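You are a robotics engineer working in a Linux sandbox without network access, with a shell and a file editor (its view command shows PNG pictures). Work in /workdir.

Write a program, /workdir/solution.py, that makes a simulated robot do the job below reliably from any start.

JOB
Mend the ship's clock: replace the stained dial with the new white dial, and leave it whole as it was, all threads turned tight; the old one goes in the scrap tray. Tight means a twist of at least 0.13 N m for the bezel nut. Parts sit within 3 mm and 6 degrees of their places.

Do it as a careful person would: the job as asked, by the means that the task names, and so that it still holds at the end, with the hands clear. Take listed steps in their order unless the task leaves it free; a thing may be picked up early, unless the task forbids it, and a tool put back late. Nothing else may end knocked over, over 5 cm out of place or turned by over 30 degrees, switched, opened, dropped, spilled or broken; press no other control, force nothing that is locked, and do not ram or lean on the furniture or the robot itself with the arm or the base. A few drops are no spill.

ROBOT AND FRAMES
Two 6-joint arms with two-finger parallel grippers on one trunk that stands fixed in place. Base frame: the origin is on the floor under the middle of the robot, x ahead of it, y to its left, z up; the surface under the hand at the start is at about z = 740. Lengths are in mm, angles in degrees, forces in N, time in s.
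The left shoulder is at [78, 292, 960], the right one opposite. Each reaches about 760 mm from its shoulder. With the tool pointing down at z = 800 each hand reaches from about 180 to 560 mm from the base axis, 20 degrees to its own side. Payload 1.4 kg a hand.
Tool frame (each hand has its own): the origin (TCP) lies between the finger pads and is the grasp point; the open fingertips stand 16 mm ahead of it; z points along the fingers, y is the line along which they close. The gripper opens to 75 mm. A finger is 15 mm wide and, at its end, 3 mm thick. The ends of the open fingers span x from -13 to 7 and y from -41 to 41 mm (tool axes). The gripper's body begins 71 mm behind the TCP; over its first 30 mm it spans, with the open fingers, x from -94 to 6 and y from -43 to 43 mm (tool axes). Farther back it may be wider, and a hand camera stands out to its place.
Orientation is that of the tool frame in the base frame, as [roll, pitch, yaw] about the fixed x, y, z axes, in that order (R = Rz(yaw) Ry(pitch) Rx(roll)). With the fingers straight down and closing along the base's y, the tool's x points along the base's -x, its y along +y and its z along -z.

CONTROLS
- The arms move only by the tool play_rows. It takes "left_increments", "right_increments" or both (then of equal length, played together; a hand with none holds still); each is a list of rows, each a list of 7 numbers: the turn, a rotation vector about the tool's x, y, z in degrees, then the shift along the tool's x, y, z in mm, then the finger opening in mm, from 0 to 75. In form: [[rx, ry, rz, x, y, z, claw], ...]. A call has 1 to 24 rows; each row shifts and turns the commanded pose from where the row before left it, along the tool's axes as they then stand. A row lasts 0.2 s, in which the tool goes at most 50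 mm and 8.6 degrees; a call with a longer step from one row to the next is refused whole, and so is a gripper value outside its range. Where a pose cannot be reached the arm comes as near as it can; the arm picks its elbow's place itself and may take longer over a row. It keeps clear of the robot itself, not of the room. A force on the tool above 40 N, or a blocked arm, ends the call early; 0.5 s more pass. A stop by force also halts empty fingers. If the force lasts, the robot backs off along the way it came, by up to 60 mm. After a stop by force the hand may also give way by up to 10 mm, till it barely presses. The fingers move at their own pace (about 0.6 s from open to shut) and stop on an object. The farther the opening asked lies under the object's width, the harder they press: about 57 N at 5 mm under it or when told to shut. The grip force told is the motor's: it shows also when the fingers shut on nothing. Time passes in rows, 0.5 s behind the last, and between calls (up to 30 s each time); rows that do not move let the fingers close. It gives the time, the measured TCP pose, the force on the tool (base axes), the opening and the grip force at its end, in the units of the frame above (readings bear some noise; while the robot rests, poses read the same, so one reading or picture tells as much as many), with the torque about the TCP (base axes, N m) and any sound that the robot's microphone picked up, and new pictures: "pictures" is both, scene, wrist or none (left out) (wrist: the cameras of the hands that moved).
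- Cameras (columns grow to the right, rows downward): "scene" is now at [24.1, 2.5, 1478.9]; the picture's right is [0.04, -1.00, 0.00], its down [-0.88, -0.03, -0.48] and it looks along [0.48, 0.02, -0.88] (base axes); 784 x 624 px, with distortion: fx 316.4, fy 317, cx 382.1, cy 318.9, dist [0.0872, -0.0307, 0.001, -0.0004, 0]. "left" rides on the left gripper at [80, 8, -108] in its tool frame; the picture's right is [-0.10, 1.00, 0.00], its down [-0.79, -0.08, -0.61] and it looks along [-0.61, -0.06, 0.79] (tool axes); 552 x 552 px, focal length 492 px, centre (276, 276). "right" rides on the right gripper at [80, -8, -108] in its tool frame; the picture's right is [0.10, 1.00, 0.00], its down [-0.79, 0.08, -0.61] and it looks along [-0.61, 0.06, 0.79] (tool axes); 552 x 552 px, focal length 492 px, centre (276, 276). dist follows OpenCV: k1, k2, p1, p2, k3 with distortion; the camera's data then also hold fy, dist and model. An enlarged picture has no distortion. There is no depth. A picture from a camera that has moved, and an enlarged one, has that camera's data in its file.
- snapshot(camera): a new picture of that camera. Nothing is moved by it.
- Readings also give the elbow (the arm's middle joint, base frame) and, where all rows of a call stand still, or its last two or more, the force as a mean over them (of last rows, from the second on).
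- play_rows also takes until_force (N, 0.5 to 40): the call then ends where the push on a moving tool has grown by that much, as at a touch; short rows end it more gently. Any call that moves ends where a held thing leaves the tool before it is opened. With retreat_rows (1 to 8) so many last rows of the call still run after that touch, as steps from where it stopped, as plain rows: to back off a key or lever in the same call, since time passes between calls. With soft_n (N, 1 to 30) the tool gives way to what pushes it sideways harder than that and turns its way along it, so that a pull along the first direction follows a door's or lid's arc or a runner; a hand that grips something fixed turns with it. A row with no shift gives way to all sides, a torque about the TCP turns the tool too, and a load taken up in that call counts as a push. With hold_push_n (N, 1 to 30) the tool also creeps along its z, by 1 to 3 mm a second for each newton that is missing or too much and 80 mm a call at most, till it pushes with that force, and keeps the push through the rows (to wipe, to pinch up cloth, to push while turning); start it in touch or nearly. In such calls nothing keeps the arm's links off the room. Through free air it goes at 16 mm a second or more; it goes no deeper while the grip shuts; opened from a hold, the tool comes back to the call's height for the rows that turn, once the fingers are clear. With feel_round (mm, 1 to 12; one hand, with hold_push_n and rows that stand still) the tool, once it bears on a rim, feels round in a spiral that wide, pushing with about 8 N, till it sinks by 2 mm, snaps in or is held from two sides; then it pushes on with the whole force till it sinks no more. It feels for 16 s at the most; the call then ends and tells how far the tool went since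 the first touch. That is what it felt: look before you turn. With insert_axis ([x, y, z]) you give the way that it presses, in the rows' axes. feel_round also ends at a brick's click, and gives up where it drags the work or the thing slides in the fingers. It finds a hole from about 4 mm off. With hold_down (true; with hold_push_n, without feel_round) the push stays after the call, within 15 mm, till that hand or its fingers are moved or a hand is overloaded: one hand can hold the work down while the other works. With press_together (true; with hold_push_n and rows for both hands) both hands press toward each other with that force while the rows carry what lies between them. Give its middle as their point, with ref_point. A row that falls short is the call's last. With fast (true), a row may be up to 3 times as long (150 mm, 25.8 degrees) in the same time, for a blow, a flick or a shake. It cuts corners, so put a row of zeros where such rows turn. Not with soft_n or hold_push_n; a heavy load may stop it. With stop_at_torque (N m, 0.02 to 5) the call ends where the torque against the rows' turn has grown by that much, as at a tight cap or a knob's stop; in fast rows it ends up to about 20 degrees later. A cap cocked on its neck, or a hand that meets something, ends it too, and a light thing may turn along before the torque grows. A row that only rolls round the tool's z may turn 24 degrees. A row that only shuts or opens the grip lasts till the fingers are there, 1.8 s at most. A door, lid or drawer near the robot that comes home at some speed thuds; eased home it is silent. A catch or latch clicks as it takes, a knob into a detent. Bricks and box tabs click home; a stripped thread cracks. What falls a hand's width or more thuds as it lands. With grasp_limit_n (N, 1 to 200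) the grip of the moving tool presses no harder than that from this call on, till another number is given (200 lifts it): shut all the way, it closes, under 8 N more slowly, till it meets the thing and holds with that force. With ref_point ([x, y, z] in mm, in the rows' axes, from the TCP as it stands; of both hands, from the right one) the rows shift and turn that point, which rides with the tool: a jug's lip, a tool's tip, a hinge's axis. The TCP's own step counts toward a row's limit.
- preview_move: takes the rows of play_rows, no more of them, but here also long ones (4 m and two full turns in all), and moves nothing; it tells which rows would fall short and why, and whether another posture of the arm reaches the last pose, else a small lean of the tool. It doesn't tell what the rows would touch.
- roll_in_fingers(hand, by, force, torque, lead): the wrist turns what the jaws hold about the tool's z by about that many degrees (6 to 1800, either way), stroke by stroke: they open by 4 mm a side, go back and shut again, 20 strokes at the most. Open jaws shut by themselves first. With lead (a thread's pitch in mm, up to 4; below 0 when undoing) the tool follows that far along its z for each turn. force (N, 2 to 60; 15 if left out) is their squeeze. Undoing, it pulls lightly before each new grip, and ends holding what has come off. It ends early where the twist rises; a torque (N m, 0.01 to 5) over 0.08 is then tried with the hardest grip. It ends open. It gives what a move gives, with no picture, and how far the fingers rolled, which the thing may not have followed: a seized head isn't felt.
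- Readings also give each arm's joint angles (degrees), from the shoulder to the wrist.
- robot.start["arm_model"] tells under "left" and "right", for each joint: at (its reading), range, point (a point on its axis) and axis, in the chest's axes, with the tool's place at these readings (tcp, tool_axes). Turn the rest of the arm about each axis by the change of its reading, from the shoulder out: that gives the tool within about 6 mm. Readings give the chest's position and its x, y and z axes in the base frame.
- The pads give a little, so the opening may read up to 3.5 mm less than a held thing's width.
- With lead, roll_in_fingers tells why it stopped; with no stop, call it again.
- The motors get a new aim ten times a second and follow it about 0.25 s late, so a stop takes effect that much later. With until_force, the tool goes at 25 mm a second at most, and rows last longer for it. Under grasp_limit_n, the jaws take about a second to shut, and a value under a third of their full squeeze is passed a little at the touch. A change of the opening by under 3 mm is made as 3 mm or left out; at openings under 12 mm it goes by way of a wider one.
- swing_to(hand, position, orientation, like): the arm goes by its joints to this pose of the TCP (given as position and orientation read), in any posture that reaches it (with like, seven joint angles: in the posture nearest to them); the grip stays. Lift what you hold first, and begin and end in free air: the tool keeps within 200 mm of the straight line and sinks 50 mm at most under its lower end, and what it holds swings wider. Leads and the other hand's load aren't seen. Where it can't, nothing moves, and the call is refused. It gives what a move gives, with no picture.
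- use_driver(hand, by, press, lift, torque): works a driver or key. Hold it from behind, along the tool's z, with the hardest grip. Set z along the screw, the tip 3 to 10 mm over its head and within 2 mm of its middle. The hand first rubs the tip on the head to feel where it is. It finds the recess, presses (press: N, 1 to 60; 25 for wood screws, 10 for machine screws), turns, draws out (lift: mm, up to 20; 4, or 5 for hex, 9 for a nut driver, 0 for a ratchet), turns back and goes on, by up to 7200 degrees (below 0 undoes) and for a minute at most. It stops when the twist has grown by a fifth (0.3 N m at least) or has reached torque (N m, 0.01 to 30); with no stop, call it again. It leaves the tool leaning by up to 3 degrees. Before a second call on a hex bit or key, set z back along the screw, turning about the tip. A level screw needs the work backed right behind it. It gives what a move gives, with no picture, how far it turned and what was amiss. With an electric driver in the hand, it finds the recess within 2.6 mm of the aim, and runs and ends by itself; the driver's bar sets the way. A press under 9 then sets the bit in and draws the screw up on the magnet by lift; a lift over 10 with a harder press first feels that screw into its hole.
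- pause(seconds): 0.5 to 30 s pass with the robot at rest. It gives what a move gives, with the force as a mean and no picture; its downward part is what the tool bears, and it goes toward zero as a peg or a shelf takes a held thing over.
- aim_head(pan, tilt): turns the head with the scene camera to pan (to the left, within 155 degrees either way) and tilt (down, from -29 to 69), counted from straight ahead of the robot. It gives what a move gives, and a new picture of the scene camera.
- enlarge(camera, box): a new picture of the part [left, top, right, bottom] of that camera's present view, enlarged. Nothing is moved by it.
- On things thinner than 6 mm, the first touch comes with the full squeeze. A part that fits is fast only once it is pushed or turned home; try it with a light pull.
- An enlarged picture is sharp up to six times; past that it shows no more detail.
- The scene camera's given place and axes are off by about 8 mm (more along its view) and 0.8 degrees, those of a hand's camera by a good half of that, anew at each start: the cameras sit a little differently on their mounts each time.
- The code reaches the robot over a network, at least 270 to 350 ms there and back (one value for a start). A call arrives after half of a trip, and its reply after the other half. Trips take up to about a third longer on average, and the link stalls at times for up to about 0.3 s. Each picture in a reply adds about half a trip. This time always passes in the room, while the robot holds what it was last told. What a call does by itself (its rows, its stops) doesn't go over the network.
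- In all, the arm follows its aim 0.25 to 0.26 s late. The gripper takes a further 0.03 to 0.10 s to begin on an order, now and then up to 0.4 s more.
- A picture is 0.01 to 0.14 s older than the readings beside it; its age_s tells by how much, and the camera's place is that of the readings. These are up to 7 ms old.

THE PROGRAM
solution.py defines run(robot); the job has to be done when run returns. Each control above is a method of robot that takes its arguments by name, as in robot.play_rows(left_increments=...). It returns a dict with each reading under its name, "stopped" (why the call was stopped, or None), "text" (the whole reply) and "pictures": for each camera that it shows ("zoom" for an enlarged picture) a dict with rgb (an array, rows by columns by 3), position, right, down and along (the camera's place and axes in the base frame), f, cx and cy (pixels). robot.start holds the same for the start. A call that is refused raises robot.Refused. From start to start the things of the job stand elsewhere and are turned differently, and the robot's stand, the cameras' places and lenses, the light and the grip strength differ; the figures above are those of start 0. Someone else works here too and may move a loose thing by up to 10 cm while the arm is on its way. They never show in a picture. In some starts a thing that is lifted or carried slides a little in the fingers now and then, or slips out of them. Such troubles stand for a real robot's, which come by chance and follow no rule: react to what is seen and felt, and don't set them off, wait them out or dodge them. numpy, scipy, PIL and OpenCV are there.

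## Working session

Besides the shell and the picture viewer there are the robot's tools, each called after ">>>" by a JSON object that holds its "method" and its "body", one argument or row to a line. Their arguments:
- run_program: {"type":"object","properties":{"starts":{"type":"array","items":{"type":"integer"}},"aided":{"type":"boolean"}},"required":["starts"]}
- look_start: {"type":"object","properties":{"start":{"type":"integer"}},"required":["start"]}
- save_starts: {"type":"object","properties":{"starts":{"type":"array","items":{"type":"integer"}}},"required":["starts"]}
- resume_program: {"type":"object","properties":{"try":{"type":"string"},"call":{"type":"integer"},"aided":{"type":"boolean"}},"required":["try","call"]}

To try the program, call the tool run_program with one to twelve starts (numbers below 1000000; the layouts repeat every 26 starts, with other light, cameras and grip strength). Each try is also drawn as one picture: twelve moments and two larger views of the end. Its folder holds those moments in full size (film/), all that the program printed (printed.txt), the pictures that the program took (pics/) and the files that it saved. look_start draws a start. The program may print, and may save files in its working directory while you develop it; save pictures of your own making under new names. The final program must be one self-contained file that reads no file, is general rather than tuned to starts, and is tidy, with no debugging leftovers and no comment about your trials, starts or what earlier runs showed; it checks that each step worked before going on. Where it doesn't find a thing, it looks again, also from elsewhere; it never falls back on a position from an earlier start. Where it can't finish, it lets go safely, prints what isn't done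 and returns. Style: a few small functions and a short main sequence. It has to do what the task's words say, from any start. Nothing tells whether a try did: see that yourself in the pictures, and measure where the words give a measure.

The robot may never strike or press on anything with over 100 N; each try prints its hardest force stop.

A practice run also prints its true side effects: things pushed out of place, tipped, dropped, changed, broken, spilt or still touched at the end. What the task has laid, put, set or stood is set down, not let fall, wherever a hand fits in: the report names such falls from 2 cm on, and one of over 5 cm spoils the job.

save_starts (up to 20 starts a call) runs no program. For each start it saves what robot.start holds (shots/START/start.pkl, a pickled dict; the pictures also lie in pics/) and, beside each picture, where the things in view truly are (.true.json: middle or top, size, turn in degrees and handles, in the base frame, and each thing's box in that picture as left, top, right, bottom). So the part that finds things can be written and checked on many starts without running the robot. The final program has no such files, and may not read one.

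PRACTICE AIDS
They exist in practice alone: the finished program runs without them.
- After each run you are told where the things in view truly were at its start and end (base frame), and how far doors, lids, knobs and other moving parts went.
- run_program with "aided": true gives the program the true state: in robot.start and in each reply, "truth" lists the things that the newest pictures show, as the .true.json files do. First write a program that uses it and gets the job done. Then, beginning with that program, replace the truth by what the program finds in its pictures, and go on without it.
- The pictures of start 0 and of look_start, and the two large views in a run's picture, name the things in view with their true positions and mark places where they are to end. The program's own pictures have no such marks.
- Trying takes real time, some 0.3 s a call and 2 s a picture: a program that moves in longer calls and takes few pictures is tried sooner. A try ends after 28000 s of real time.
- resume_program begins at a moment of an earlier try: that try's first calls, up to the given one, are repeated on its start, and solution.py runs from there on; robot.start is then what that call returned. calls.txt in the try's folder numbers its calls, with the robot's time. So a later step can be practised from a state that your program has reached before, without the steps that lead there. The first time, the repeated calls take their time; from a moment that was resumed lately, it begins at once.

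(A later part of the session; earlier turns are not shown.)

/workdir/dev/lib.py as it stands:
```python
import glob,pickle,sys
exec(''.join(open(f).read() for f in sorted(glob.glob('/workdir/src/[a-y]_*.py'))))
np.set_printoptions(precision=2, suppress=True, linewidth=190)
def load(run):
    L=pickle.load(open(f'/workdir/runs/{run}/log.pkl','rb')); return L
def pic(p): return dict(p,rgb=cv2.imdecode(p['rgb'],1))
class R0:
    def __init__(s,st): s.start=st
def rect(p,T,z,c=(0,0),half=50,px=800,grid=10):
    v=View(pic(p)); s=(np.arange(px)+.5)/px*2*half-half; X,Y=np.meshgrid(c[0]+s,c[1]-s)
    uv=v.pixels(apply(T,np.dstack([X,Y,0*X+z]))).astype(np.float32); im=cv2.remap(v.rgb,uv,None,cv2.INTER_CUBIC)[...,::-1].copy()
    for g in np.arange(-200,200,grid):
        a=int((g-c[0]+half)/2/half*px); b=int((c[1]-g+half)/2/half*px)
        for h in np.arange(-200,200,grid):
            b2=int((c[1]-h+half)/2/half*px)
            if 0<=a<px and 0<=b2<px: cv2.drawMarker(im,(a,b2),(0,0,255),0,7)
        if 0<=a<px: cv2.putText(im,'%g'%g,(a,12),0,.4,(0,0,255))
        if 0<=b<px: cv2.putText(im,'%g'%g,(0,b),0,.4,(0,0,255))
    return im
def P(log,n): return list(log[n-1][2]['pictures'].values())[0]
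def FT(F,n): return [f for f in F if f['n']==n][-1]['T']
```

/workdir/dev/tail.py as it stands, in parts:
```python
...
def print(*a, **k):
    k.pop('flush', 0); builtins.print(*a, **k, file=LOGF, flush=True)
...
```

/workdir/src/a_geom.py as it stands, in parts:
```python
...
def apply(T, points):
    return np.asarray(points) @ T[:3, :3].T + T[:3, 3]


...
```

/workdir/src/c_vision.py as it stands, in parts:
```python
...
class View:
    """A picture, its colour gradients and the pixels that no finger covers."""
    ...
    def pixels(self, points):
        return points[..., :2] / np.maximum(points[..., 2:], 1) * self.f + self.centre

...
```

View /workdir/tmp/a.png

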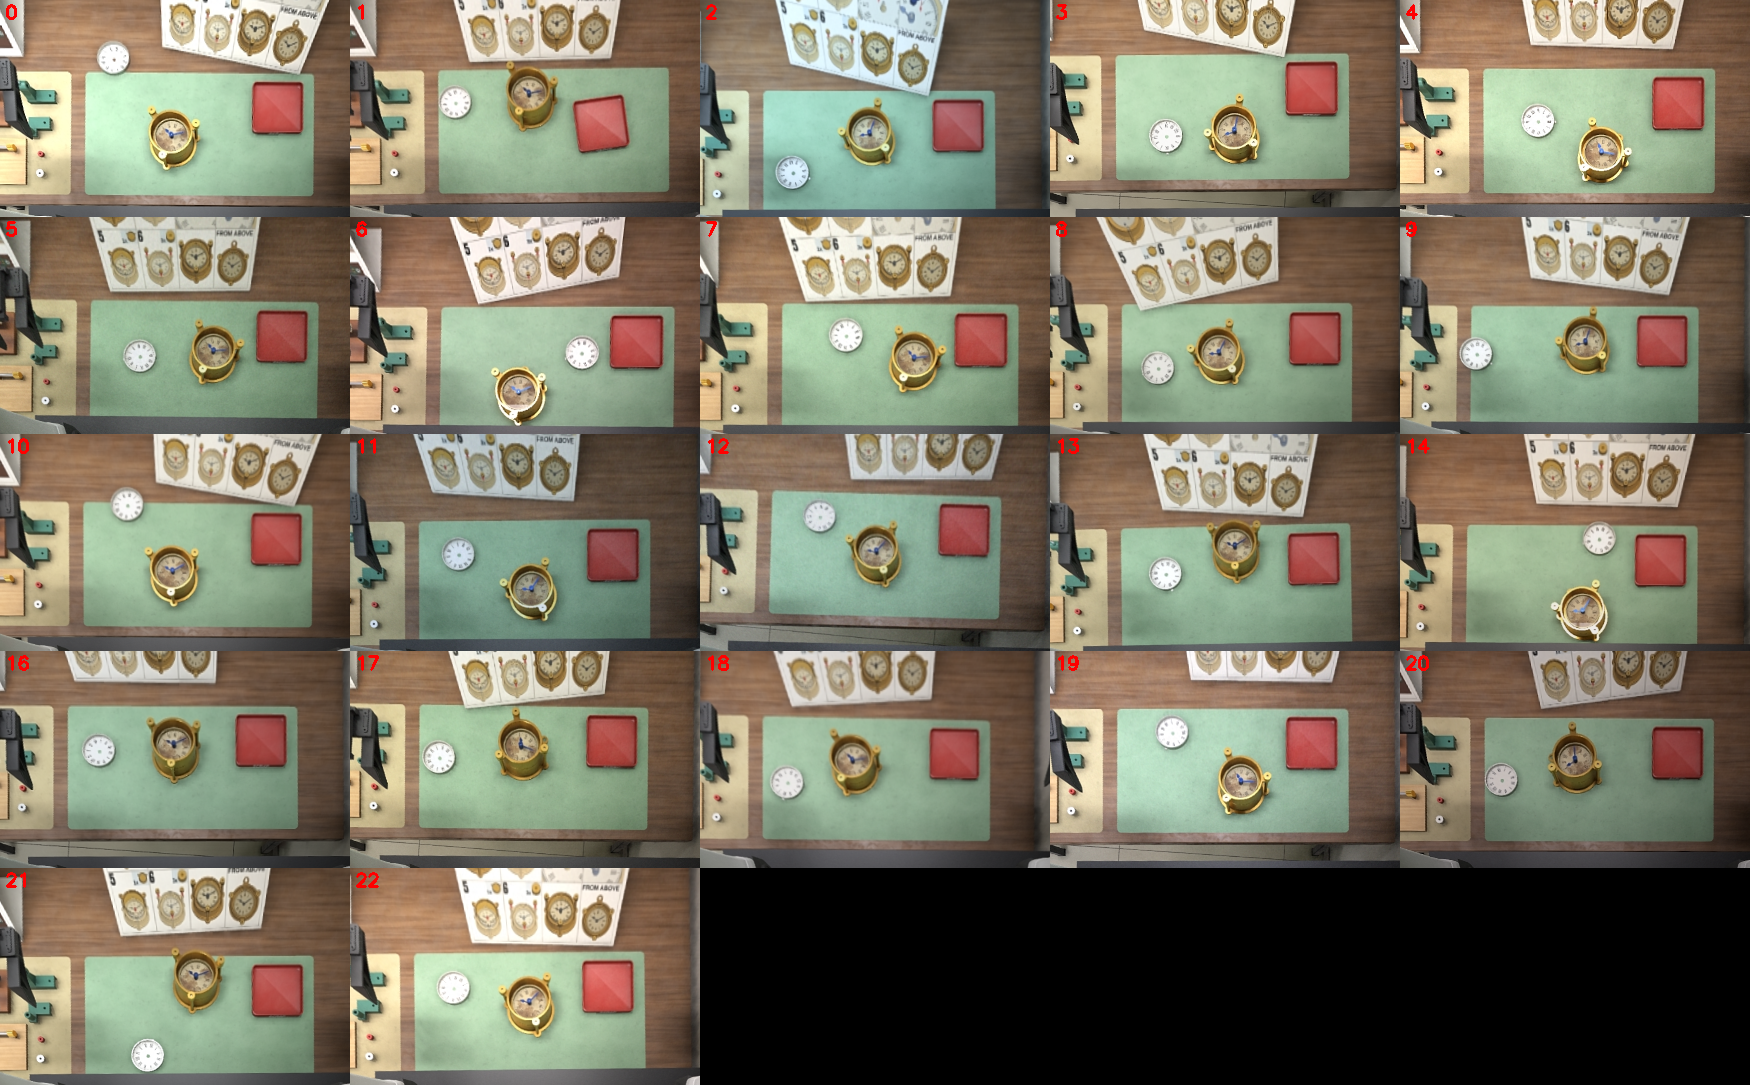

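```bash
cd /workdir; cat > tmp/r.py <<'E'
exec(open('dev/lib.py').read())
S=pickle.load(open('tmp/scenes.pkl','rb'))
for k in sorted(S):
    v=View(pic(S[k][1])); T={x['name']:x for x in S[k][2] if 'centre' in x}; o='%2d'%k
    def col(p,r=1):
        u=v.pixels(apply(inv(v.camera),p)).round().astype(int); return np.median(v.colour[u[1]-r:u[1]+r+1,u[0]-r:u[0]+r+1].reshape(-1,3),0)
    m=v.colour[...,1]<-.25; ref=np.median(v.colour[m],0)
    c=np.array(T['stained dial']['centre'])
    print(k,'mat',ref,'sd',v.colour[m].std(0),'white',col(np.array(T['white dial']['centre'])+(15,10,-3),4)-ref,'tray',col(T['scrap tray']['centre'],8)-ref,'wood',col((640,-370,740),8)-ref,'stain',col(c+(-15,0,0),6)-ref, 'drum',col(c+(-60,0,-10),3)-ref)
    if k in(0,2,11,14): 
        d=v.colour-ref; cv2.imwrite('tmp/m%d.png'%k,np.hstack([v.rgb[...,::-1],np.clip(d[...,::-1]*[100,100,100]+[80,60,128],0,255).astype(np.uint8)])[100:560])
E
python tmp/r.py; python -c "
import cv2,numpy as np
cv2.imwrite('/workdir/tmp/a.png',np.vstack([cv2.imread('/workdir/tmp/m%d.png'%k) for k in (0,2,14)]))"
```

```text
0 mat [ 5.18 -0.37  0.1 ] sd [0.15 0.05 0.06] white [ 0.44  0.36 -0.1 ] tray [-0.29  1.64  0.41] wood [-0.64  0.82  0.41] stain [-0.17  0.48  0.2 ] drum [-0.66  0.47  0.8 ]
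1 mat [ 4.99 -0.31  0.15] sd [0.13 0.05 0.04] white [ 0.58  0.35 -0.11] tray [-0.21  1.63  0.4 ] wood [-0.5   0.82  0.39] stain [-0.06  0.64  0.34] drum [-0.68  0.79  1.15]
2 mat [ 5.07 -0.54 -0.07] sd [0.15 0.06 0.08] white [ 0.38  0.35 -0.09] tray [-0.27  1.5   0.36] wood [-0.68  0.81  0.42] stain [0.02 0.48 0.2 ] drum [-0.56  0.41  0.82]
3 mat [ 5.08 -0.32  0.14] sd [0.13 0.02 0.05] white [ 0.51  0.33 -0.11] tray [-0.35  1.71  0.45] wood [-0.59  0.78  0.35] stain [-0.29  0.59  0.27] drum [-0.59  0.43  0.79]
4 mat [ 5.15 -0.28  0.17] sd [0.12 0.02 0.05] white [ 0.47  0.28 -0.17] tray [-0.41  1.8   0.5 ] wood [-0.58  0.8   0.38] stain [0.07 0.48 0.2 ] drum [-0.86  0.67  0.9 ]
5 mat [ 4.91 -0.38  0.15] sd [0.13 0.03 0.05] white [ 0.55  0.35 -0.11] tray [-0.38  1.81  0.49] wood [-0.58  0.81  0.37] stain [-0.08  0.61  0.3 ] drum [-0.81  0.76  0.99]
6 mat [ 5.03 -0.29  0.12] sd [0.15 0.05 0.05] white [ 0.35  0.35 -0.09] tray [-0.31  1.71  0.46] wood [-0.55  0.81  0.4 ] stain [-0.01  0.59  0.29] drum [ 0.58  0.29 -0.11]
7 mat [ 5.05 -0.35  0.15] sd [0.13 0.02 0.06] white [ 0.53  0.34 -0.1 ] tray [-0.39  1.78  0.48] wood [-0.6   0.81  0.39] stain [-0.17  0.5   0.21] drum [-0.6   0.53  0.8 ]
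8 mat [ 5.02 -0.32  0.14] sd [0.12 0.02 0.05] white [ 0.47  0.34 -0.1 ] tray [-0.36  1.74  0.47] wood [-0.64  0.81  0.41] stain [0.01 0.57 0.28] drum [-0.64  0.61  0.94]
9 mat [ 5.03 -0.37  0.1 ] sd [0.12 0.02 0.05] white [ 0.54  0.35 -0.11] tray [-0.25  1.53  0.36] wood [-0.66  0.82  0.42] stain [-0.17  0.58  0.26] drum [-0.49  0.47  0.86]
10 mat [ 4.98 -0.33  0.14] sd [0.12 0.02 0.04] white [ 0.54  0.35 -0.09] tray [-0.31  1.67  0.42] wood [-0.6   0.81  0.38] stain [-0.01  0.55  0.26] drum [-0.86  0.71  0.96]
11 mat [ 4.87 -0.47  0.01] sd [0.13 0.03 0.07] white [ 0.57  0.35 -0.11] tray [-0.34  1.73  0.46] wood [-0.62  0.81  0.39] stain [-0.16  0.65  0.31] drum [-0.67  0.64  0.86]
12 mat [ 4.95 -0.43  0.01] sd [0.14 0.05 0.05] white [ 0.47  0.37 -0.07] tray [-0.29  1.6   0.39] wood [-0.56  0.78  0.37] stain [-0.27  0.39 -0.19] drum [-0.52  0.64  0.89]
13 mat [ 5.   -0.37  0.1 ] sd [0.12 0.02 0.05] white [ 0.37  0.35 -0.1 ] tray [-0.26  1.59  0.38] wood [-0.63  0.82  0.41] stain [-0.56  0.35 -0.26] drum [0.12 0.69 0.86]
14 mat [ 4.95 -0.27  0.2 ] sd [0.12 0.02 0.06] white [ 0.44  0.35 -0.1 ] tray [-0.22  1.5   0.34] wood [-0.64  0.81  0.4 ] stain [-0.15  0.48  0.15] drum [nan nan nan]
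16 mat [ 4.97 -0.37  0.09] sd [0.13 0.04 0.05] white [ 0.55  0.34 -0.1 ] tray [-0.33  1.69  0.44] wood [-0.61  0.78  0.35] stain [-0.13  0.51  0.22] drum [-0.75  0.48  0.95]
17 mat [ 4.97 -0.34  0.17] sd [0.11 0.02 0.04] white [ 0.58  0.34 -0.12] tray [-0.31  1.66  0.43] wood [-0.6   0.79  0.33] stain [-0.01  0.48  0.2 ] drum [-0.55  0.49  0.94]
18 mat [ 5.   -0.32  0.1 ] sd [0.12 0.03 0.03] white [ 0.5   0.32 -0.08] tray [-0.29  1.63  0.41] wood [-0.64  0.8   0.39] stain [0.11 0.48 0.2 ] drum [-0.84  0.59  0.96]
19 mat [ 5.09 -0.35  0.05] sd [0.13 0.02 0.05] white [ 0.51  0.36 -0.07] tray [-0.32  1.64  0.42] wood [-0.64  0.79  0.36] stain [-0.55  0.24 -0.35] drum [-0.61  0.49  0.81]
20 mat [ 4.78 -0.29  0.11] sd [0.12 0.03 0.04] white [ 0.55  0.36 -0.07] tray [-0.38  1.79  0.5 ] wood [-0.54  0.78  0.36] stain [-0.03  0.6   0.3 ] drum [-0.67  0.59  0.92]
21 mat [ 5.04 -0.35  0.13] sd [0.13 0.04 0.04] white [ 0.5   0.34 -0.11] tray [-0.28  1.62  0.4 ] wood [-0.56  0.8   0.38] stain [-0.09  0.5   0.22] drum [-0.59  0.5   0.89]
22 mat [ 5.13 -0.29  0.16] sd [0.12 0.02 0.04] white [ 0.49  0.29 -0.16] tray [-0.29  1.62  0.41] wood [-0.62  0.79  0.36] stain [-0.02  0.57  0.28] drum [-0.9   0.73  1.02]
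numpy/_core/fromnumeric.py:3860: RuntimeWarning: Mean of empty slice.
  return _methods._mean(a, axis=axis, dtype=dtype,
numpy/_core/_methods.py:136: RuntimeWarning: invalid value encountered in divide
  ret = um.true_divide(
```

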